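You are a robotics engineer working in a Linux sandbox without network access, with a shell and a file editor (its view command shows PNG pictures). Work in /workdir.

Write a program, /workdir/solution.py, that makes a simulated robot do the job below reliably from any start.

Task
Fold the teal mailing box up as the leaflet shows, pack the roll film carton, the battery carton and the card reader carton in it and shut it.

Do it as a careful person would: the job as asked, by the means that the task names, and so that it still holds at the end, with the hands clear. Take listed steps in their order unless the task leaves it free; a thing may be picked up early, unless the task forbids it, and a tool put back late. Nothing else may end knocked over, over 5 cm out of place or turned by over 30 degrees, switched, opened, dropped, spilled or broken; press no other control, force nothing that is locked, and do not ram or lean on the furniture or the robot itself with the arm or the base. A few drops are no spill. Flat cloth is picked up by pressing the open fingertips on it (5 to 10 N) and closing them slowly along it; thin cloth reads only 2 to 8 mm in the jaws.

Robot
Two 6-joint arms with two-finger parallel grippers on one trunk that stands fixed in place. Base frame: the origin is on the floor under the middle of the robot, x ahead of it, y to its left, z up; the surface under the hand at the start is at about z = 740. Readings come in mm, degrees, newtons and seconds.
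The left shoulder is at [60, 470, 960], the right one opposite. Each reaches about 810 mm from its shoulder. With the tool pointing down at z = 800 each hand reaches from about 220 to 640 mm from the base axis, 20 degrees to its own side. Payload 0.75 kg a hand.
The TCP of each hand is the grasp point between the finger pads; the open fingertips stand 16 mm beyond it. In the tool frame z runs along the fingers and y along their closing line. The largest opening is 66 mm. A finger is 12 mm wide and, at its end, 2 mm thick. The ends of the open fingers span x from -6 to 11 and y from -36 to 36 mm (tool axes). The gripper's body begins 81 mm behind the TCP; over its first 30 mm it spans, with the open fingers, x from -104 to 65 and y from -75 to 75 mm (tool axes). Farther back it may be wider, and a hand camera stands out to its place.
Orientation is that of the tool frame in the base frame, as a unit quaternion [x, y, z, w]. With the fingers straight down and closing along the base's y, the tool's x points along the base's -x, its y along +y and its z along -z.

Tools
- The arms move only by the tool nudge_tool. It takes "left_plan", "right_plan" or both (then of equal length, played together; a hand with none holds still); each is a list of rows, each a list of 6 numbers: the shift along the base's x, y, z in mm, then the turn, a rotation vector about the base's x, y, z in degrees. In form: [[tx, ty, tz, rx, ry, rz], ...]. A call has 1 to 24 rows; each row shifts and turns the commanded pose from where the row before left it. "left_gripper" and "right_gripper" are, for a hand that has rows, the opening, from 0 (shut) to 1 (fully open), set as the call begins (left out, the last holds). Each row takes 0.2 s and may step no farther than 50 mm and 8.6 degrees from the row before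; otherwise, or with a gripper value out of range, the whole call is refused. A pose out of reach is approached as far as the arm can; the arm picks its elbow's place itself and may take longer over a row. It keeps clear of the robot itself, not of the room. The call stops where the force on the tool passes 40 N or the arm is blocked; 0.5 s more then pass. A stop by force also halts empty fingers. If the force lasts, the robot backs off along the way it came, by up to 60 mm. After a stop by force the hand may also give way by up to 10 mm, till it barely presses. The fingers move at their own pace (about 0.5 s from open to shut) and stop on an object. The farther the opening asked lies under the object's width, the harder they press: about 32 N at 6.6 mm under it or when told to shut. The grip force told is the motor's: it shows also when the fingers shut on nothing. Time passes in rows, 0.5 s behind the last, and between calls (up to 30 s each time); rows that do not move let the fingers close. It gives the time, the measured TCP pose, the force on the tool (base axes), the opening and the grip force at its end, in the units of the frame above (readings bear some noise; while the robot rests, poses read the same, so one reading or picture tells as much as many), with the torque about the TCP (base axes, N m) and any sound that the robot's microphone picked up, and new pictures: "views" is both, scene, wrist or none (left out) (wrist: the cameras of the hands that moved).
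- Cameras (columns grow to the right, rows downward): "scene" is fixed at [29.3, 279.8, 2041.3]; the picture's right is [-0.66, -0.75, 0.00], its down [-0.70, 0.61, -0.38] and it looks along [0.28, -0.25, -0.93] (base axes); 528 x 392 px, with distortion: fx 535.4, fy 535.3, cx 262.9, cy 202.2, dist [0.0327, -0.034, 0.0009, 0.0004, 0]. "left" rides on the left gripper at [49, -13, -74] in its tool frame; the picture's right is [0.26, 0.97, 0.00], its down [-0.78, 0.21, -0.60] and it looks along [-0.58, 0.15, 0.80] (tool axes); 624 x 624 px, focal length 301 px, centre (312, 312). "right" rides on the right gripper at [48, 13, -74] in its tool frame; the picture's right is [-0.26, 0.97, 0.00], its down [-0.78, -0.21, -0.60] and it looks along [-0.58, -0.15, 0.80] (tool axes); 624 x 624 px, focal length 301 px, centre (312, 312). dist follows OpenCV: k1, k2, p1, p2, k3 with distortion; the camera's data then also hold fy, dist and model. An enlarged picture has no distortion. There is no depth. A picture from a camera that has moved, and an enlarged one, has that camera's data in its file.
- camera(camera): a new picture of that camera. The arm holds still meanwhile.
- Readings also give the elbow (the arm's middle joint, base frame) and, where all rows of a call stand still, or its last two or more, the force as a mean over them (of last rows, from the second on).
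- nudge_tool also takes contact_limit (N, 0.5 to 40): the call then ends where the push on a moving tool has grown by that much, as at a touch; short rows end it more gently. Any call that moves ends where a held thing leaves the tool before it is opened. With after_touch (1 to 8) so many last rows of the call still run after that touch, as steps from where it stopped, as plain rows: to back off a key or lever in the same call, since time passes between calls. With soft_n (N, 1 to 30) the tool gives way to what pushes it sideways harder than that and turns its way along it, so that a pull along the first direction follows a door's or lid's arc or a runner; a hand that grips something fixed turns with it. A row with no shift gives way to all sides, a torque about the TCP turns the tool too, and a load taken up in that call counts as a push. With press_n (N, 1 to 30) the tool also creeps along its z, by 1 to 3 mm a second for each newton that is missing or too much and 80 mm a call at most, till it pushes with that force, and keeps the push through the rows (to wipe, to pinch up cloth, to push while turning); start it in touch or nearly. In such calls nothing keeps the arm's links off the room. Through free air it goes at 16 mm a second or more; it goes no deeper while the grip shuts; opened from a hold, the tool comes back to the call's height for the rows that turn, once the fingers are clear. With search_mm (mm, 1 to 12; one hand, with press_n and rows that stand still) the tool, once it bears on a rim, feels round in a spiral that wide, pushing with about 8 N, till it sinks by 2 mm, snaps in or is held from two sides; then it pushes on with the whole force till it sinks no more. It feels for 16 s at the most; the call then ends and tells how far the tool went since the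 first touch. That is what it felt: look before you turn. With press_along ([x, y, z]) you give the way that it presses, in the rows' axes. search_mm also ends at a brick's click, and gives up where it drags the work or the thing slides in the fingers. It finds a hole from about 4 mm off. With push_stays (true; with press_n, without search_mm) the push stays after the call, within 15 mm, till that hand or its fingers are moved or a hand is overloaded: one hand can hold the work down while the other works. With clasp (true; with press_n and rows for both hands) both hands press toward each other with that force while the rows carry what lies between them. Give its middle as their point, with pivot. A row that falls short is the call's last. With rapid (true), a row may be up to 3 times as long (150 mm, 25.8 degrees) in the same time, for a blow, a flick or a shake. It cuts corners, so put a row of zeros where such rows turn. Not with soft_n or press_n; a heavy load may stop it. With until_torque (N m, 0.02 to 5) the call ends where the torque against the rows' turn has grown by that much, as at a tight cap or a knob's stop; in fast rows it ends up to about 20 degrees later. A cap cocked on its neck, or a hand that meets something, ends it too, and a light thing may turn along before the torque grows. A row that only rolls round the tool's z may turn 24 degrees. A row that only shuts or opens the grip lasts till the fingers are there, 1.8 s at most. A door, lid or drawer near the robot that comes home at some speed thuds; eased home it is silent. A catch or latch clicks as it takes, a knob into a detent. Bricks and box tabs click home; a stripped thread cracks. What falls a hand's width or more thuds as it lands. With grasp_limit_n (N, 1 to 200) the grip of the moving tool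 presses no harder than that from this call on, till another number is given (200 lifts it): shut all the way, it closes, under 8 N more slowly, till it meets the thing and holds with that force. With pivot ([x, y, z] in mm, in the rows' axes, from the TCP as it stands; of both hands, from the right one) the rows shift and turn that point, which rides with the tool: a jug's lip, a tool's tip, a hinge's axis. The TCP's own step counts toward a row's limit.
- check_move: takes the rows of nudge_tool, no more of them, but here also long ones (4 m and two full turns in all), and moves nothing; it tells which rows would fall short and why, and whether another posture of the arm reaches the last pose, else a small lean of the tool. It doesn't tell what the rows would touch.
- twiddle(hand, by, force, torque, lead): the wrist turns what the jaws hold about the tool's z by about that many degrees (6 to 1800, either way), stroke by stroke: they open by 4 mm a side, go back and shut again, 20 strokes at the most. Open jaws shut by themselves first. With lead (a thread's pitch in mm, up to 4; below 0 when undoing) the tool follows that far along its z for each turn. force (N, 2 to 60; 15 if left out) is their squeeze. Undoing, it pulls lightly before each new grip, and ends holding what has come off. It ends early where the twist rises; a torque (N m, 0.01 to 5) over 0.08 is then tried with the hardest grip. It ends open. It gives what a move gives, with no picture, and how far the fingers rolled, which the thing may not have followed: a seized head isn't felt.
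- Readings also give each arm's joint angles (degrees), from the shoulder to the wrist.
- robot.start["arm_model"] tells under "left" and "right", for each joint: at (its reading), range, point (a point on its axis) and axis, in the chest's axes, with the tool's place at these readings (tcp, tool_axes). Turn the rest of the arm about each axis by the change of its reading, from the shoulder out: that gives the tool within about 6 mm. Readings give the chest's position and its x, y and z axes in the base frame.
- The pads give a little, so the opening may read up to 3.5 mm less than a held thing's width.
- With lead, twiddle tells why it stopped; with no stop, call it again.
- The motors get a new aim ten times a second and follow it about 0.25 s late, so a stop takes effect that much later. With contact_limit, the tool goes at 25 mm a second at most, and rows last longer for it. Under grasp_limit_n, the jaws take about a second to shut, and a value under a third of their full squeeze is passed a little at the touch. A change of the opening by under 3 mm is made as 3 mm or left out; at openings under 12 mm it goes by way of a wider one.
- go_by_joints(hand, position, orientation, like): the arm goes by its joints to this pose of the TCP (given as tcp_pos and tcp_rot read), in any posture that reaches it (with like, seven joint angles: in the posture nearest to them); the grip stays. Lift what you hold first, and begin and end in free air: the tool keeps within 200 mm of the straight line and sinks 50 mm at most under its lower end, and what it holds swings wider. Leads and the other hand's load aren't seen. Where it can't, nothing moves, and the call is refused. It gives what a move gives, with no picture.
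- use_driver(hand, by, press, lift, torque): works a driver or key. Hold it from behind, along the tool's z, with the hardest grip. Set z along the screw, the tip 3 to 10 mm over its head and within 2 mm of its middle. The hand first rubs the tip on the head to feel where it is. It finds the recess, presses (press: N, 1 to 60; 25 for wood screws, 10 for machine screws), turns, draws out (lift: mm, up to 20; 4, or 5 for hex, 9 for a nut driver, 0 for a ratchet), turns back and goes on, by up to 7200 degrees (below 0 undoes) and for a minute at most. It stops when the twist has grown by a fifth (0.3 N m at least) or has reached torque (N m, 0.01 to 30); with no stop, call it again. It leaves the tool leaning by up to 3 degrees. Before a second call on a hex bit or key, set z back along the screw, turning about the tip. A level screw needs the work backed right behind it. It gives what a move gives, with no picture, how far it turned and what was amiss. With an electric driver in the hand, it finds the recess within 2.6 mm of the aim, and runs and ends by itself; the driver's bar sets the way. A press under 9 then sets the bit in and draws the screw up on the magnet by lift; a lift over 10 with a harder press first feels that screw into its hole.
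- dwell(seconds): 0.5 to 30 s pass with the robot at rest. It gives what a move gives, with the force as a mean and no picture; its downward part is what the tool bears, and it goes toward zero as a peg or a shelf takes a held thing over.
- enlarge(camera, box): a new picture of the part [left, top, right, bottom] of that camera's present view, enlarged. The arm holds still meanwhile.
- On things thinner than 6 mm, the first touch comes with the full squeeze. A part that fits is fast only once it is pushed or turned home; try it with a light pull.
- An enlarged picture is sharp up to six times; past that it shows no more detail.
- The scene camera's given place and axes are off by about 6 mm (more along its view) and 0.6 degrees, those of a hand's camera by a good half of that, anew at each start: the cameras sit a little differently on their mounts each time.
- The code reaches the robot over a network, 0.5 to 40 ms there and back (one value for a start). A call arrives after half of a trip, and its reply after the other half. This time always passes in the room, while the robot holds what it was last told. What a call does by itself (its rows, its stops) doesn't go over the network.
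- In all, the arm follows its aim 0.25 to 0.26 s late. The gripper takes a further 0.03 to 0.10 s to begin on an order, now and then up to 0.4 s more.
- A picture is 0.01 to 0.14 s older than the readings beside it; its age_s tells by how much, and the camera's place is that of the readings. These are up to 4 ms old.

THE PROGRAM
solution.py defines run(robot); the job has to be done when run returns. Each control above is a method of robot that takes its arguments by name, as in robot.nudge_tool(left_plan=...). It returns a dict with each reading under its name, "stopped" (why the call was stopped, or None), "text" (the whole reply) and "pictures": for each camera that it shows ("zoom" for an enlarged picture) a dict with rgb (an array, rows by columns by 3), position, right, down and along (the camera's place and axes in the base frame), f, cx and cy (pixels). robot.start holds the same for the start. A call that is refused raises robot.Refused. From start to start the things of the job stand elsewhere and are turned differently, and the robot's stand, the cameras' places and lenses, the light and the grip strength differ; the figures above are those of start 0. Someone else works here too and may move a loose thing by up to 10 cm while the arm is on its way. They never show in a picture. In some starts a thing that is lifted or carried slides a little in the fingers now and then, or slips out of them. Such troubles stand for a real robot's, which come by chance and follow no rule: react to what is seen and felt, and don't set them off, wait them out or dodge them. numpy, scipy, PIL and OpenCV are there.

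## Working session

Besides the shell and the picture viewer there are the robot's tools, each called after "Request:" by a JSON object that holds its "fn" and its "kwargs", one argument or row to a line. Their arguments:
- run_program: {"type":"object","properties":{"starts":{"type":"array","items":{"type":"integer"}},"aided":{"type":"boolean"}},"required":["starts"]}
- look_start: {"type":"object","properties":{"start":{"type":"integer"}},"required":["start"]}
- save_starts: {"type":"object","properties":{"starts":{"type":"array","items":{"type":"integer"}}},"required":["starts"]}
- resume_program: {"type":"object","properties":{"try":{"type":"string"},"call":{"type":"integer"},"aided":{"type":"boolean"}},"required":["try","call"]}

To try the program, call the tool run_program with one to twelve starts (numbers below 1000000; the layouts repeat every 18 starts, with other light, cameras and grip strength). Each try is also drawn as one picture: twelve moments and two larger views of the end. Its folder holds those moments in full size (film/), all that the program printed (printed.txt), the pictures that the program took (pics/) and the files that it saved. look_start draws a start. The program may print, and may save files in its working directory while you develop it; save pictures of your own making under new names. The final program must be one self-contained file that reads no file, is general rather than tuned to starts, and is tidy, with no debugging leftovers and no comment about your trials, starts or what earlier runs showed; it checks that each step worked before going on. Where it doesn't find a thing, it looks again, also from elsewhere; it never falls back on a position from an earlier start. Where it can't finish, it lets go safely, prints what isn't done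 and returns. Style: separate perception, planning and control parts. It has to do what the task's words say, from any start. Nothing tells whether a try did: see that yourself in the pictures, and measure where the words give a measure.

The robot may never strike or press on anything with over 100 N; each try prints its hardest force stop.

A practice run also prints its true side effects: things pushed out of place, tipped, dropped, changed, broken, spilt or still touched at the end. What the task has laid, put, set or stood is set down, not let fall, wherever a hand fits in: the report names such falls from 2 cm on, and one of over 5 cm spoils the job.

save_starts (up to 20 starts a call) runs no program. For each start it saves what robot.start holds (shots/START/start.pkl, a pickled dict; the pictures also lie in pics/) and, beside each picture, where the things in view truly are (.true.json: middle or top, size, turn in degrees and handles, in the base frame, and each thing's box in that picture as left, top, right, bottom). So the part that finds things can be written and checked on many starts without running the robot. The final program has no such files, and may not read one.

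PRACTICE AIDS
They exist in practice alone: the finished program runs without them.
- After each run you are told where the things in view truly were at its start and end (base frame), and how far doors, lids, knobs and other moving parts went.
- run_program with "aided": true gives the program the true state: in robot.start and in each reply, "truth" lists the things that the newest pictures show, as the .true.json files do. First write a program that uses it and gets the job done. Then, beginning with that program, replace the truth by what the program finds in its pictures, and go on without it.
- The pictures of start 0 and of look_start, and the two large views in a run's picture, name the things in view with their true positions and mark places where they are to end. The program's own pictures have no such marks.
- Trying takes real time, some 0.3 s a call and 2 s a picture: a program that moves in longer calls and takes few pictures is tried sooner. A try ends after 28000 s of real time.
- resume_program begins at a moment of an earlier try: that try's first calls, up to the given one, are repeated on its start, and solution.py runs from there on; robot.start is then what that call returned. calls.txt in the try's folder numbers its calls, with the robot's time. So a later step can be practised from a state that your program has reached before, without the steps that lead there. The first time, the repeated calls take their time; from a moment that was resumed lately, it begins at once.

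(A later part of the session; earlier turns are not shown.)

```bash
cd /workdir && wc -l dev/*.py
```

```text
    85 dev/a_geo.py
    70 dev/b_kin.py
   104 dev/c_model.py
   219 dev/d_see.py
   122 dev/e_find.py
   111 dev/f_carton.py
   223 dev/g_rig.py
   745 dev/h_plan.py
   145 dev/i_hands.py
   135 dev/j_eyes.py
   436 dev/k_job.py
     9 dev/off.py
    18 dev/viz.py
    84 dev/z_dev.py
  2506 total
```

```bash
cd /workdir && cat dev/h_plan.py
```

```text
def facing(z, x):
    """Tool axes with the fingers along z and the tool's x as near to x as may be."""
    z = unit(z)
    y = unit(np.cross(z, x))
    return np.stack([np.cross(y, z), y, z], 1)


def leaning(heading, lean, roll=0.0):
    """Tool axes: fingers down but tipped by `lean` toward the compass direction `heading`, the camera on the
    side they come from, then rolled about the fingers."""
    return turn(EZ * heading) @ turn(EY * -lean) @ np.diag([-1.0, 1, -1]) @ turn(EZ * roll)


def placed(point, axes, tool_point=(3, 0, 16)):
    """The tool pose with these axes that puts a point of the tool (the tip of the shut fingers) at a place."""
    return pose(np.asarray(point, float) - axes @ tool_point, axes)


READY = vec(30, 10, 100, 0, 60, 0)


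def posture(arm, tool):
    """Joint angles for a tool pose with the wrist bent the usual way; None if there are none."""
    q = arm.kin.solve(tool, READY)
    if q is not None and q[4] < 0:
        q = np.r_[q[:3], wrap(q[3] + 180), -q[4], wrap(q[5] + 180)]
    if q is not None:
        q[3:] = wrap(q[3:])
    return q if arm.kin.margin(q) > 4 else None


def bearing(arm, point):
    return np.degrees(np.arctan2(*(np.asarray(point)[1::-1] - arm.kin.shoulder[1::-1])))


def finger_section(opening, back):
    """Points on the fingers' surface at this distance behind their end, in the tool's frame."""
    low, high = -2 - 0.38 * min(back, 71), 8.5 + 0.176 * back + max(0, min(back, 66) - 54) * 0.57
    faces = 0.1 * back, 1.5 + min(0.435 * back, 15.5 + 0.176 * back)
    return np.array([(x, side * (opening / 2 + y), 16 - back)
                     for y in faces for x in np.linspace(low, high, 3) for side in (-1, 1)])


@lru_cache
def finger_points(opening):
    return np.concatenate([finger_section(opening, back) for back in (0, 4, 9, 14, 20, 27, 35, 44, 54, 66, 78)])


def block(xs, ys, zs, spacing=20):
    axes = [np.linspace(a, b, int(abs(b - a) / spacing) + 2) for a, b in (xs, ys, zs)]
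    return np.stack(np.meshgrid(*axes), -1).reshape(-1, 3)


BODY = np.concatenate([block((-22, 20), (-76, 76), (-74, -100)), block((-110, -40), (-26, 26), (-90, -140)),
                       block((20, 63), (-25, 25), (-71, -90)), block((-25, 25), (-30, 30), (-110, -220))])


def hand_points(tool, opening):
    return apply(tool, np.concatenate([finger_points(opening), BODY]))


def parking(arm, eye):
    """A posture at the arm's own side in which it hides little of the table from the scene camera."""
    rays = np.concatenate([block((190, 540), (-60, 470), (TABLE_Z, TABLE_Z), 35),
                           block((290, 620), (-390, -100), (TABLE_Z, TABLE_Z), 35)]) - eye
    rays /= np.linalg.norm(rays, axis=1)[:, None]
    choices = []
    for rank, (x, y, z) in enumerate(((300, 480, 980), (280, 560, 940), (240, 640, 900), (130, 720, 900), (20, 740, 900))):
        point = vec(x, -y * arm.kin.sign, z)
        q = posture(arm, placed(point, leaning(bearing(arm, point), 0)))
        if q is not None:
            tool, joints, _ = arm.kin.chain(q)
            links = np.concatenate([np.linspace(joints[1:3], joints[2:4], 8).reshape(-1, 3), apply(tool, BODY[::4])])
            apart = np.linalg.norm(np.cross(links[:, None] - eye, rays), axis=2).min(0)
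            choices.append(((apart < 40).sum() + 3 * rank, q))
    return min(choices, key=lambda choice: choice[0])[1]


def overlook(arm, point, height):
    """A tool pose from which the hand's camera looks down on a point of the table."""
    heading = bearing(arm, point)
    reach = np.clip(np.linalg.norm(point[:2] - arm.kin.shoulder[:2]) - 0.5 * height, 220, 480)
    return placed((*arm.kin.shoulder[:2] + reach * vec(cosd(heading), sind(heading)), point[2] + height), leaning(heading, 0))


def survey_postures(arm, box):
    """Postures from which the hand's camera sees the flat blank from many sides, one after the other."""
    middle = apply(box, (0, 50, 0))
    middle[:2] = np.clip(middle[:2], (280, -50), (400, 200))
    heading = bearing(arm, middle)
    postures = []
    for swing, lean, roll, height in ((0, 5, 0, 140), (-60, 30, 10, 105), (-60, 35, 80, 100), (0, 40, 130, 100),
                                      (60, 35, 50, 95), (50, 30, -50, 115), (0, 45, -120, 95), (0, 20, -70, 95)):
        axes = leaning(heading + swing, lean, roll + swing)
        sight = axes @ nominal_mount(arm.hand)[:3, 2]
        tip = middle + height * EZ - np.r_[unit(sight[:2]) * min(90, -height * np.hypot(*sight[:2]) / sight[2]), 0]
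        for back in range(0, 200, 10):
            tool = placed(tip - back * vec(cosd(heading), sind(heading), 0), axes)
            tool[0, 3] -= max(0.0, hand_points(tool, 66)[:, 0].max() - 470)
            q = posture(arm, tool)
            if q is not None and 35 < q[2] < 150 and abs(q[3]) < 95 and 18 < q[4] < 115:
                postures.append(q)
                break
    return postures


def crease_frame(angles, name):
    """A frame on a crease, in the box's frame: x along the crease's axis, y the way the panel points at an
    angle of zero, z the way it folds."""
    parent, point, axis, _ = PANELS[name]
    return panel_poses(angles)[parent] @ pose(point, np.stack([axis, np.cross(EZ, axis), EZ], 1))


def on_arc(frame, angle, radius, along=0.0, lift=0.0):
    """The point at this radius on a panel folded by this angle, `lift` off its middle plane toward its inside."""
    return apply(frame, (along, radius * cosd(angle) - lift * sind(angle), radius * sind(angle) + lift * cosd(angle)))


def lowest_tip(axes, opening=0.0, side=1):
    """The point of a finger's end that touches a level surface first."""
    slope = axes[2, 0]
    return vec(3.25 if abs(slope) < 0.03 else -2 if slope > 0 else 8.5, side * opening / 2, 16)


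class Room:
    """What a hand has to keep clear of."""

    FAR, FAR_SLOPE = 490.0, 0.5
    RIGHT, RIGHT_HEIGHT = -60.0, 42.0

    def __init__(self, box, angles, far=FAR, cartons=()):
        self.table, self.far = box[2, 3], far
        self.cards = {name: (inverse(box @ m), np.r_[PANELS[name][3].min(0), 0], np.r_[PANELS[name][3].max(0), CARD])
                      for name, m in panel_poses(angles).items()}
        self.lying = {name for name, m in panel_poses(angles).items() if m[2, 2] > 0.99}
        for carton in cartons:
            self.cards[carton.name] = inverse(carton.place), carton.size * (-0.5, -0.5, 0), carton.size * (0.5, 0.5, 1)

    def to_card(self, points, but=()):
        nearest = np.inf
        for name, (back, low, high) in self.cards.items():
            if name not in but:
                p = apply(back, points)
                nearest = min(nearest, np.linalg.norm(np.maximum(np.maximum(low - p, p - high), 0), axis=1).min())
        return nearest

    def clearance(self, tools, opening, working=True, but=()):
        """The least distance (mm) of a hand at these poses. Working fingers may touch the table and the card."""
        fingers, body = (np.concatenate([apply(tool, part) for tool in tools]) for part in (finger_points(opening), BODY))
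        x, y, z = np.concatenate([fingers, body]).T
        free = body if working else np.concatenate([fingers, body])
        height = z - self.table
        return min(np.maximum(x - PLATE_X, z - PLATE_Z).min(),
                   np.maximum(self.far + self.FAR_SLOPE * height - x, self.RIGHT - y).min(),
                   np.maximum(y - self.RIGHT, height - self.RIGHT_HEIGHT).min() if not working else np.inf,
                   free[:, 2].min() - self.table, self.to_card(free, but) - 4)


def slack(arm, tools):
    """How many degrees the arm keeps from its joints' ends, from a stretched elbow and from a straight wrist."""
    q, least = posture(arm, tools[0]), np.inf
    for tool in tools:
        q = None if q is None else arm.kin.solve(tool, q)
        if q is None:
            return -99.0
        least = min(least, arm.kin.margin(q) - 3, q[2] - 27, q[4] - 10, 110 - abs(q[3]))
    return least


def strained_slack(arm, mark, opening):
    """A push is made by aiming beyond the mark. That aim, too, has to be in reach and clear of the robot."""
    q = posture(arm, mark.tool)
    if q is None:
        return -99.0
    q = q + arm.strain_of(q, mark.push)
    x, _, z = hand_points(arm.kin.forward(q), opening).T
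    return min(3 * (arm.kin.margin(q) - 2), np.maximum(x - PLATE_X, z - PLATE_Z).min())


def swept(tools, opening):
    return cKDTree(np.concatenate([hand_points(tool, opening) for tool in tools]))


def gap(first, second):
    """The least distance between the spaces that two hands sweep."""
    small, large = sorted((first, second), key=lambda tree: tree.n)
    return min(large.query(small.data, distance_upper_bound=40)[0].min(), 40.0)


class Stroke:
    """A way for one hand to do something: an opening (mm) and named runs of marks in the box's frame.
    `cost` tells how much less it is liked than others. `touches` names the standing panels that the fingers
    may come near, `moves` the panels that will have left their place, and `shared` the runs for which the other
    hand's work is planned, if not all."""

    def __init__(self, opening, cost=0.0, touches=PANELS, moves=(), shared=(), **runs):
        self.opening, self.cost, self.runs = opening, cost, runs
        self.touches, self.moves, self.shared = touches, moves, shared

    def marks(self, box, *names):
        return [mark.seen_from(box) for name in names or self.runs for mark in self.runs[name]]

    def seen_from(self, frame):
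        return Stroke(self.opening, self.cost, self.touches, self.moves, self.shared,
                      **{name: self.marks(frame, name) for name in self.runs})

    def tools(self, box, *names):
        kept = []
        for mark in self.marks(box, *names):
            if all(np.abs(mark.tool - tool).max() > 10 or np.abs(mark.tool - tool)[:3, :3].max() > 0.15 for tool in kept):
                kept.append(mark.tool)
        return kept

    @property
    def widest(self):
        return max(mark.opening or self.opening for marks in self.runs.values() for mark in marks)


ENOUGH = 16.0


def rated(arm, strokes, box, room):
    """Those of the strokes that can be done, each with the least of its margins and the space it sweeps."""
    found = []
    for stroke in strokes:
        tools = stroke.tools(box)
        margin = min(slack(arm, tools), ENOUGH)
        if margin > 0:
            margin = min(margin, strained_slack(arm, max(stroke.marks(box), key=lambda mark: mark.push @ mark.push),
                                                stroke.widest))
        if margin > 0:
            descent = np.concatenate([apply(tools[0], finger_points(stroke.opening)) + z * EZ for z in range(0, 41, 8)])
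            margin = min(margin, room.clearance(tools, stroke.widest, but=stroke.moves), 3 * (room.to_card(descent) - 3))
        if margin > 0 and stroke.touches is not PANELS:
            fingers = np.concatenate([apply(tool, finger_points(stroke.opening)) for tool in tools])
            margin = min(margin, 2 * (room.to_card(fingers, room.lying.union(stroke.touches)) - 4))
        if margin > 0:
            found.append((margin, stroke, swept(stroke.tools(box, *stroke.shared), stroke.widest)))
    return found


def best_pair(first, second):
    """Of two hands' rated strokes, the two that go together best, and their worth."""
    def worth(a, b, apart=np.inf):
        margin = min(a[0], b[0], apart - 12)
        return margin - a[1].cost - b[1].cost if margin > 0 else -np.inf

    best = -np.inf, None, None
    for a, b in sorted(product(first, second), key=lambda pair: -worth(*pair)):
        if worth(a, b) <= best[0]:
            break
        best = max(best, (worth(a, b, gap(a[2], b[2])), a[1], b[1]), key=lambda choice: choice[0])
    return best


def best_team(work, *helps):
    """The rated stroke of one hand that goes best with each of several jobs of the other hand.
    Gives its worth, the stroke and the other hand's strokes."""
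    best = -np.inf,
    for choice in sorted(work, key=lambda choice: choice[1].cost - choice[0]):
        if choice[0] - choice[1].cost <= best[0]:
            break
        pairs = [best_pair([choice], job) for job in helps]
        worth = min((pair[0] for pair in pairs), default=choice[0] - choice[1].cost)
        best = max(best, (worth, choice[1], *(pair[2] for pair in pairs)), key=lambda team: team[0])
    return best


def gap_to(arm, space):
    """The least distance from an arm's hand and forearm to the space that the other hand sweeps."""
    tool, joints, _ = arm.kin.chain(arm.joints)
    return min(gap(space, swept([tool], round(arm.opening))), space.query(np.linspace(*joints[2:4], 20))[0].min() - 36)


def route(arm, goal, opening, room, other, lowest=0, forced=False):
    """A clear path in free air, no lower than this over the table, from where the arm is aimed to a tool pose,
    which it comes down on. If `forced`, the best path is taken however tight it is."""
    end = posture(arm, goal)
    if end is None:
        raise Trouble(f"the {arm.hand} hand can't reach {goal[:3, 3].round()}")
    width, best = max(opening, round(arm.opening)), (-np.inf, None)
    for back, height in product((0, 50, 110, 200), (50, 100, 150, 220, 290)):
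        over = []
        for tool in (arm.aimed_tool, goal):
            rise = pose((0, 0, max(room.table + max(height, lowest) - apply(tool, (3, 0, 16))[2], 0))) @ tool
            over.append([rise, pose(back * unit(vec(0, -arm.kin.sign, 0))) @ rise])
        try:
            up = arm.line([Mark(tool) for tool in over[0]], (arm.aim, NO_PUSH))
            down = arm.line([Mark(tool) for tool in over[1]], (end, NO_PUSH))[::-1]
        except Trouble:
            continue
        across = arm.swing(down[0][0], up[-1][0])
        tools = [arm.kin.forward(q) for q in np.linspace(up[-1][0], down[0][0], 2 * len(across) + 1)]
        margin = min(room.clearance(tools, width, working=False) - 4, min(q[4] for q, _ in up + down) - 6, 12)
        if other:
            tools += [arm.kin.forward(q) for q, _ in up[1:] + down[:-1]]
            margin = min(margin, gap_to(other, swept(tools, width)) - 8)
        if margin > best[0]:
            best = margin, up + across + down[1:] + [(end, NO_PUSH)]
        if margin >= 12:
            break
    if best[1] is None or best[0] < -2 and not forced:
        raise Trouble(f"the {arm.hand} hand finds no clear way")
    return [step for step, before in zip(best[1], [None] + best[1])
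            if before is None or np.abs(step[0] - before[0]).max() > 1e-3]


def holds(arm, box, spots, force=19):
    """Strokes that press the shut fingers on the card at one of these spots."""
    for rank, spot in enumerate(spots):
        for axes, lean in natural_axes(arm, box, (*spot, 0), (0, 10, 20, 28, 36, 44, 52), swings=(0, 25, 50)):
            over, on = (placed((*spot, z), axes, lowest_tip(axes)) for z in (CARD + 12, CARD))
            yield Stroke(0, 1.5 * rank + lean / 20, (), press=[Mark(over), Mark(on, speed=40), Mark(on, -force * EZ)])
< truncated lines 314-482 >
...ening)

        def inside(y, z, opening, push=(0, 0)):
            return at(y, z, push, opening, opening / 64)

        arc = [at(-71.5 - r * cosd(a), 1.5 + r * sind(a), (4 * sind(a), 4 * cosd(a)), opening)
               for a, r, opening in zip(np.linspace(min(first, 110), 119, 7), np.linspace(max(radius, 70), 77, 7),
                                        (24, 24, 44, 44, 64, 64, 64))]
        yield Stroke(24, abs(lean) / 12 + (tilt > 20), shared=["tip"],
                     tip=[at(min(low[1], end[1]) - 16, max(low[2], 30), opening=24), *arc,
                          at(-33, 65, (0, -5)), at(-41, 64, (-2, -5))],
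                     square=[at(-40, 65, (0, -6)), at(-28, 65, (0, -6))],
                     level=[at(-28, 59, (0, -7))],
                     roll=[at(-25, 57, (1, -6)), at(-24, 44, (0, -7)), inside(-29, 31, 54, (-2, -6)),
                           inside(-36, 22, 42, (-2, -4))],
                     pinch=[inside(-47, 20, 29)] * 2 + [inside(-63, 20, 0)] * 3,
                     ease=[inside(-48, 20, 40), inside(-42, 45, 50), inside(-40, 80, 50)],
                     undo=[inside(-36, 22, 42), inside(-26, 33, 56), at(-22, 48)],
                     back=[at(-26, 68), at(-45, 95), at(-70, 110)])


def strip_presses(places=(-66, 66, -55, 55), across=-68, force=17):
    """Strokes that press on the strip on top of the double front wall, the fingers' ends across it."""
    for along, lean, yaw, flip in product(places, (10, 20, 30), (0, 25, -25), (1, -1)):
        axes = turn(EZ * yaw) @ turn(EY * lean * np.sign(along)) @ facing(-EZ, flip * EY)
        over, on = (placed((along, across, z), axes) for z in (74, 60))
        yield Stroke(0, lean / 20 + abs(yaw) / 25 + (abs(along) > 60),
                     press=[Mark(over), Mark(on, speed=40), Mark(on, -force * EZ)])


def touching(axes, point, normal, depth):
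    """The tool pose in which the shut fingers, `depth` mm behind their end, push on a point along a normal."""
    section = finger_section(0, depth)
    middle = section.mean(0)
    return placed(point - normal * ((section - middle) @ axes.T @ normal).max(), axes, middle)


def natural_axes(arm, box, point, leans, rolls=(90, -90, 0, 180), swings=(0, 25)):
    """Tool axes, in the box's frame, that suit an arm at a point of the box, each with its lean."""
    for swing, lean, roll in product(swings, leans, rolls):
        if lean or not swing:
            yield box[:3, :3].T @ leaning(bearing(arm, apply(box, point)) + swing * arm.kin.sign, lean, roll), lean


def ear_pushes(arm, box, angles, name):
    """Strokes that swing an ear round its crease, far enough to stay, and let it come back. They push low and
    far out on the ear, since a push elsewhere tips the side wall instead. Once the side wall is held, the ear is
    pressed flat on it: it has to stay square, or the back wall would jam under it."""
    frame = crease_frame(angles, name)
    upward = np.sign(PANELS[name][3][0, 0] * PANELS[name][2][0])
    first, deepest, squeeze = (angles[name], 174, 11) if is_locked(angles) else (angles[name], 145, 0)
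    for axes, lean in natural_axes(arm, box, on_arc(frame, 0, 0, 110 * upward), (10, 20, 30, 40), range(0, 360, 45),
                                   (-50, -25, 0, 25, 50, 75)):
        def at(angle, lift=-CARD / 2, force=0.0):
            normal = unit(normal_at(frame, angle) * (1, 1, 0))
            point = on_arc(frame, angle, np.interp(angle, (30, 90), (55, 44)), 109 * upward)
            return Mark(touching(axes, point + lift * normal, normal, 6), force * normal, 80)

        def at_upper_edge(angle):
            upper = apply(inverse(frame @ pose(rotation=turn(EX * angle))) @ at(angle).tool, finger_section(0, 34))
            return upper[:, 1].min(), upper[:, 2].max()

        lever, overhang = at_upper_edge(first)
        if (lever > 38 or first > 45) and overhang < 30:
            yield Stroke(0, max(52 - lever, 0) / 2 * (first < 45) + max(overhang - 15, 0) / 2
                         + max(at_upper_edge(deepest)[1], 0) * squeeze / 20, moves=[name],
                         fold=[at(first, -max(overhang, 0) - 13)] + [at(a) for a in np.linspace(first, deepest, 11)]
                         + [at(deepest, force=squeeze)] * 2 * (squeeze > 0),
                         ease=[at(a) for a in np.arange(deepest - 25, 0.59 * deepest - 50, -22)])


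def side_pushes(arm, box, angles, name, deepest=102, places=(0,)):
    """Strokes that push a side wall upright by its upper edge and let it come back."""
    frame = crease_frame(angles, name)
    inward = -frame[:3, 1]
    for rank, place in enumerate(places):
        for axes, lean in natural_axes(arm, box, on_arc(frame, 90, 53), (0, 10, 20, 30, 40), range(0, 360, 45), (0, 25, 50)):
            def at(angle, lift=-CARD / 2):
                return Mark(touching(axes, on_arc(frame, angle, 53) + lift * inward + place * EY, inward, 22), speed=80)

            overhang = max(0.0, -axes[:, 2] @ inward)
            yield Stroke(0, 2 * rank + lean / 10 + 30 * overhang,
                         fold=[at(angles[name], -14), at(angles[name]), at(80), at(deepest)], ease=[at(60)])


def ear_presses(angles, name):
    """Strokes that pinch an ear and press it down on the base, which stands its side wall upright."""
    side = PANELS[name][0]
    x, y = np.sign(PANELS[name][3][0])

    def spot(angle):
        return apply(panel_poses({**angles, side: angle})[name], (x * 120, y * 116, CARD / 2))

    across = unit(panel_poses({**angles, side: 85})[name][:3, 2] * (1, 1, 0))
    across *= np.sign(across[1])
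    for lean, tilt, flip in product((0, 14, -14, 28, -28), (0, 10), (1, -1)):
        along = np.cross(across, EZ)
        axes = turn(along * -tilt) @ turn(across * lean) @ np.stack([-flip * along, flip * across, -EZ], 1)
        start = spot(angles[side])
        yield Stroke(26, abs(lean) / 14 + tilt / 5,
                     grip=[Mark(placed(start + 28 * EZ, axes)), Mark(placed(start, axes), speed=80)]
                     + [Mark(placed(start, axes), opening=0)] * 3,
                     press=[Mark(placed(spot(a), axes), -force * EZ, 60) for a, force in ((82, 6), (93, 11), (93, 11))],
                     ease=[Mark(placed(spot(86), axes), speed=60), Mark(placed(spot(86), axes), opening=26)])


PACKING = {"roll film": (0, 39.5, 0), "battery": (-31, -15, 90), "card reader": (31, -15, 90)}
HOLD = vec(73, 53)
HOVER = 78.0


def is_packed(carton):
    """Whether a carton, given in the box's frame, lies where it leaves room for the wings and the flap."""
    return (np.abs(carton.corners()[:, :2] - (0, 1.7)) < HOLD + 3).all()


def packing_places(carton, packed):
    """Free places for a carton in the box's frame: first those near the planned one that leave the most room."""
    x, y, yaw = PACKING[carton.name]
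    taken = Room(pose(-1000 * EZ), {}, cartons=packed)
    rim = block(*[(-side / 2, side / 2) for side in carton.size[:2]], (5, 5), 6)
    free, chosen = [], []
    for dx, dy, turned in product(range(-96, 97, 4), range(-84, 85, 2), (0, 90)):
        place = flat_pose(x + dx, y + dy, yaw + turned, CARD)
        points = apply(place, rim)
        spare = (HOLD + 2.5 - np.abs(points[:, :2] - (0, 1.7))).min()
        if spare > 1 and (spare := min(spare, taken.to_card(points), 4.5)) > 1:
            free.append((np.linalg.norm((dx, dy, turned / 3)) - 8 * spare, place))
    for _, place in sorted(free, key=lambda choice: choice[0]):
        if all(np.linalg.norm(place[:3, 3] - other[:3, 3]) > 7 for other in chosen):
            chosen.append(place)
            yield place


def carton_grips():
    """Tool poses, in a carton's frame, that grip it across its width, the best liked first."""
    for cost, lean, tilt in sorted((abs(lean) / 10 + abs(tilt) / 3, lean, tilt) for lean, tilt
                                   in product((0, 12, -12, 24, -24, 34, -34), (0, 5, -5, 10, -10))):
        for flip in (1, -1):
            yield cost, placed((0, 0, 5), turn(EX * tilt) @ turn(EY * lean) @ facing(-EZ, flip * EX), (-1, 0, 16))


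def onto_carton(place, grip, opening):
    """A stroke, in the base frame, that lowers the hand to its grip on a carton at this place."""
    return Stroke(opening, touches=(), lower=[Mark(pose(z * EZ) @ place @ grip, speed=100) for z in (HOVER, 0)])


def best_carry(arm, carton, goal, room):
    """The grip with which the arm can best take a carton to a place in the base frame.
    Gives its worth, the grip, and the carton's pose there."""
    def margin(place, grip, spare):
        found = rated(arm, [onto_carton(place, grip, min(carton.size[1] + spare, 66))], np.eye(4), room)
        return found[0][0] if found else -np.inf

    best = -np.inf,
    for cost, grip in carton_grips():
        if ENOUGH - cost <= best[0]:
            break
        taking = margin(carton.place, grip, 24)
        for place in (goal, goal @ flat_pose(0, 0, 180)) if taking - cost > best[0] else ():
            best = max(best, (min(taking, margin(place, grip, 9)) - cost, grip, place), key=lambda choice: choice[0])
    return best


COVER = ("back", "lid", "flap", "wingL", "wingR")
LID_CREASE, FLAP_CREASE = PANELS["lid"][1][1], PANELS["flap"][1][1]


def lid_lifts(angles):
    """Strokes that take the flap by its faces and raise the back wall and the lid with it."""
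    for lean, flip, highest in product((0, 15, -15, 30, -30), (1, -1), (80, 70)):
        def at(back, flap, radius=22, **more):
            m = panel_poses(dict(back=back, flap=flap))["flap"]
            axes = m[:3, :3] @ turn(EZ * lean) @ facing(-EY, flip * EX)
            return Mark(placed(apply(m, (0, FLAP_CREASE + radius, CARD / 2)), axes), speed=120, **more)

        back, flap = angles["back"] + 0.7 * angles["lid"], angles["flap"] + 0.3 * angles["lid"]
        rests = 0.59 * (highest - 16)
        yield Stroke(36, abs(lean) / 15 + (80 - highest) / 3, moves=COVER,
                     grip=[at(back, flap, 65), at(back, flap)] + [at(back, flap, opening=0)] * 3,
                     lift=[at(a, np.interp(a, (0, 45, 80), (flap, 55, 42))) for a in np.linspace(back, highest, 8)[1:]]
                     + [at(a, 50) for a in np.linspace(highest, rests, 4)[1:]],
                     ease=[at(rests, 50, opening=36)] * 2 + [at(rests, 50, 65, opening=36)])


SHUT_FINGERS = np.concatenate([finger_section(0, back) for back in range(0, 50, 2)])


def against(m, axes, y, end):
    """The tool pose in which the shut fingers touch the outer face of a panel (pose m) that ends at `end`,
    their tip at `y`."""
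    tool = placed(apply(m, (0, y, 0)), axes)
    points = apply(inverse(m) @ tool, SHUT_FINGERS)
    return pose(-points[points[:, 1] <= end, 2].max() * m[:3, 2]) @ tool


HANDED_OVER = dict(back=90, lid=44)


def lid_pushes(angles):
    """Strokes that push the lid over from behind till the wings are between the side walls, and later back the
    box up by its back wall."""
    for lean, swing, roll in product((30, 38), (0, 20, -20), (0, 90, 180, -90)):
        axes = leaning(swing - 90, lean, roll)

        def at(back, lid, radius, force=0.0, clear=0.0):
            m = panel_poses(dict(back=back, lid=lid))["lid"]
            return Mark(pose(clear * EY) @ against(m, axes, LID_CREASE + radius, FLAP_CREASE + 1), force * m[:3, 2], 120)

        back, lid, last = angles["back"], angles["lid"], HANDED_OVER["lid"]
        behind = against(panel_poses(dict(back=88))["back"], axes, LID_CREASE - 10, LID_CREASE + 1)
        yield Stroke(0, abs(swing) / 20 + (roll != 0), moves=COVER,
                     lift=[at(back, lid, 108, clear=45), at(back, lid, 108)]
                     + [at(a, lid, 108, 2) for a in np.linspace(back, 91, 6)[1:]],
                     fold=[at(91, a, 105, 3) for a in np.linspace(lid, last, 6)[1:]],
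                     prop=[at(91, last, 105, clear=30), Mark(pose((0, 25, 20)) @ behind), Mark(pose(15 * EY) @ behind),
                           Mark(behind, speed=60)],
                     brace=[Mark(behind, -3 * EY)],
                     ease=[Mark(pose(15 * EY) @ behind), Mark(pose((0, 25, 20)) @ behind)])


def flap_pushes(angles, force=20, span=50):
    """Strokes that first hold the box by its front wall and then take the lid over. With the jaws astride the
    flap's crease, one finger steers the flap in behind the front wall and the other brings the lid down."""
    over_box = Room(np.eye(4), {**angles, **HANDED_OVER})
    for lean, sideways, side in product((38, 46), (0, 12, -12), (1, -1)):
        def tilted(by):
            return turn(EX * by) @ turn(EY * sideways) @ np.diag([-side, side, -1.0])

        def on_flap(lid, flap, least=3, radius=30, clear=0.0, down=2):
            m = panel_poses(dict(back=89, lid=lid, flap=flap))["flap"]
            axes = tilted(max(np.degrees(np.arcsin(radius * sind(flap) / span)) + lid - 91, least))
            push = np.interp(flap, (angles["flap"], 105), (0, 4.5)) * m[:3, 2] - down * EZ * (least < 4)
            return Mark(placed(apply(m, (0, FLAP_CREASE + radius, -clear)), axes, lowest_tip(axes, span, -side)), push, 60, span)

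        def on_lid(lid, tilt, force):
            m, axes = panel_poses(dict(back=89, lid=lid))["lid"], tilted(tilt)
            return Mark(placed(apply(m, (0, FLAP_CREASE - 44, 0)), axes, lowest_tip(axes, 64, side)), -force * EZ, 60, 64)

        over, on = (placed((0, -68, z), tilted(lean), lowest_tip(tilted(lean))) for z in (72, 57.5))
        flap = angles["flap"]
        if over_box.to_card(hand_points(on, 0), set(PANELS) - set(COVER)) > 7:
            yield Stroke(0, abs(sideways) / 12, moves=COVER, shared=["press", "take"],
                         press=[Mark(over), Mark(on, speed=40), Mark(on, force * vec(0, 0.3, -1))],
                         take=[Mark(on), Mark(pose((0, -35, 20)) @ on), Mark(pose((0, -35, 115)) @ on),
                               on_flap(44, flap, lean, clear=16), on_flap(44, flap, lean), on_flap(53, flap + 14, lean)],
                         fold=[on_flap(54, flap + 16), on_flap(57, 80), on_flap(60, 92), on_flap(63, 101), on_flap(66, 105)],
                         tuck=[on_flap(71, 104), on_flap(76, 101, down=3), on_flap(81, 97, radius=16, down=6)],
                         shut=[on_lid(83, 3, 7), on_lid(87, 0, 6), on_lid(90, 0, 4)],
                         ease=[on_lid(88, 0, 0), on_lid(75, 0, 0)])


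def lid_presses(angles):
    """Strokes that press the lid down near its flap."""
    for lean, swing, roll in product((10, 20, 30), (0, 25, -25), (0, 90, 180, -90)):
        axes = leaning(swing + 90, lean, roll)

        def at(lid, force=0.0):
            m = panel_poses(dict(back=88, lid=lid))["lid"]
            return Mark(against(m, axes, FLAP_CREASE - 16, FLAP_CREASE), -force * EZ, 50)

        first = min(angles["lid"] + angles["back"] - 88, 88)
        yield Stroke(0, abs(swing) / 25 + lean / 20, moves=COVER,
                     press=[at(first - 10), at(first), at((first + 91) / 2, 4), at(91, 4)], ease=[at(89), at(78)])
```

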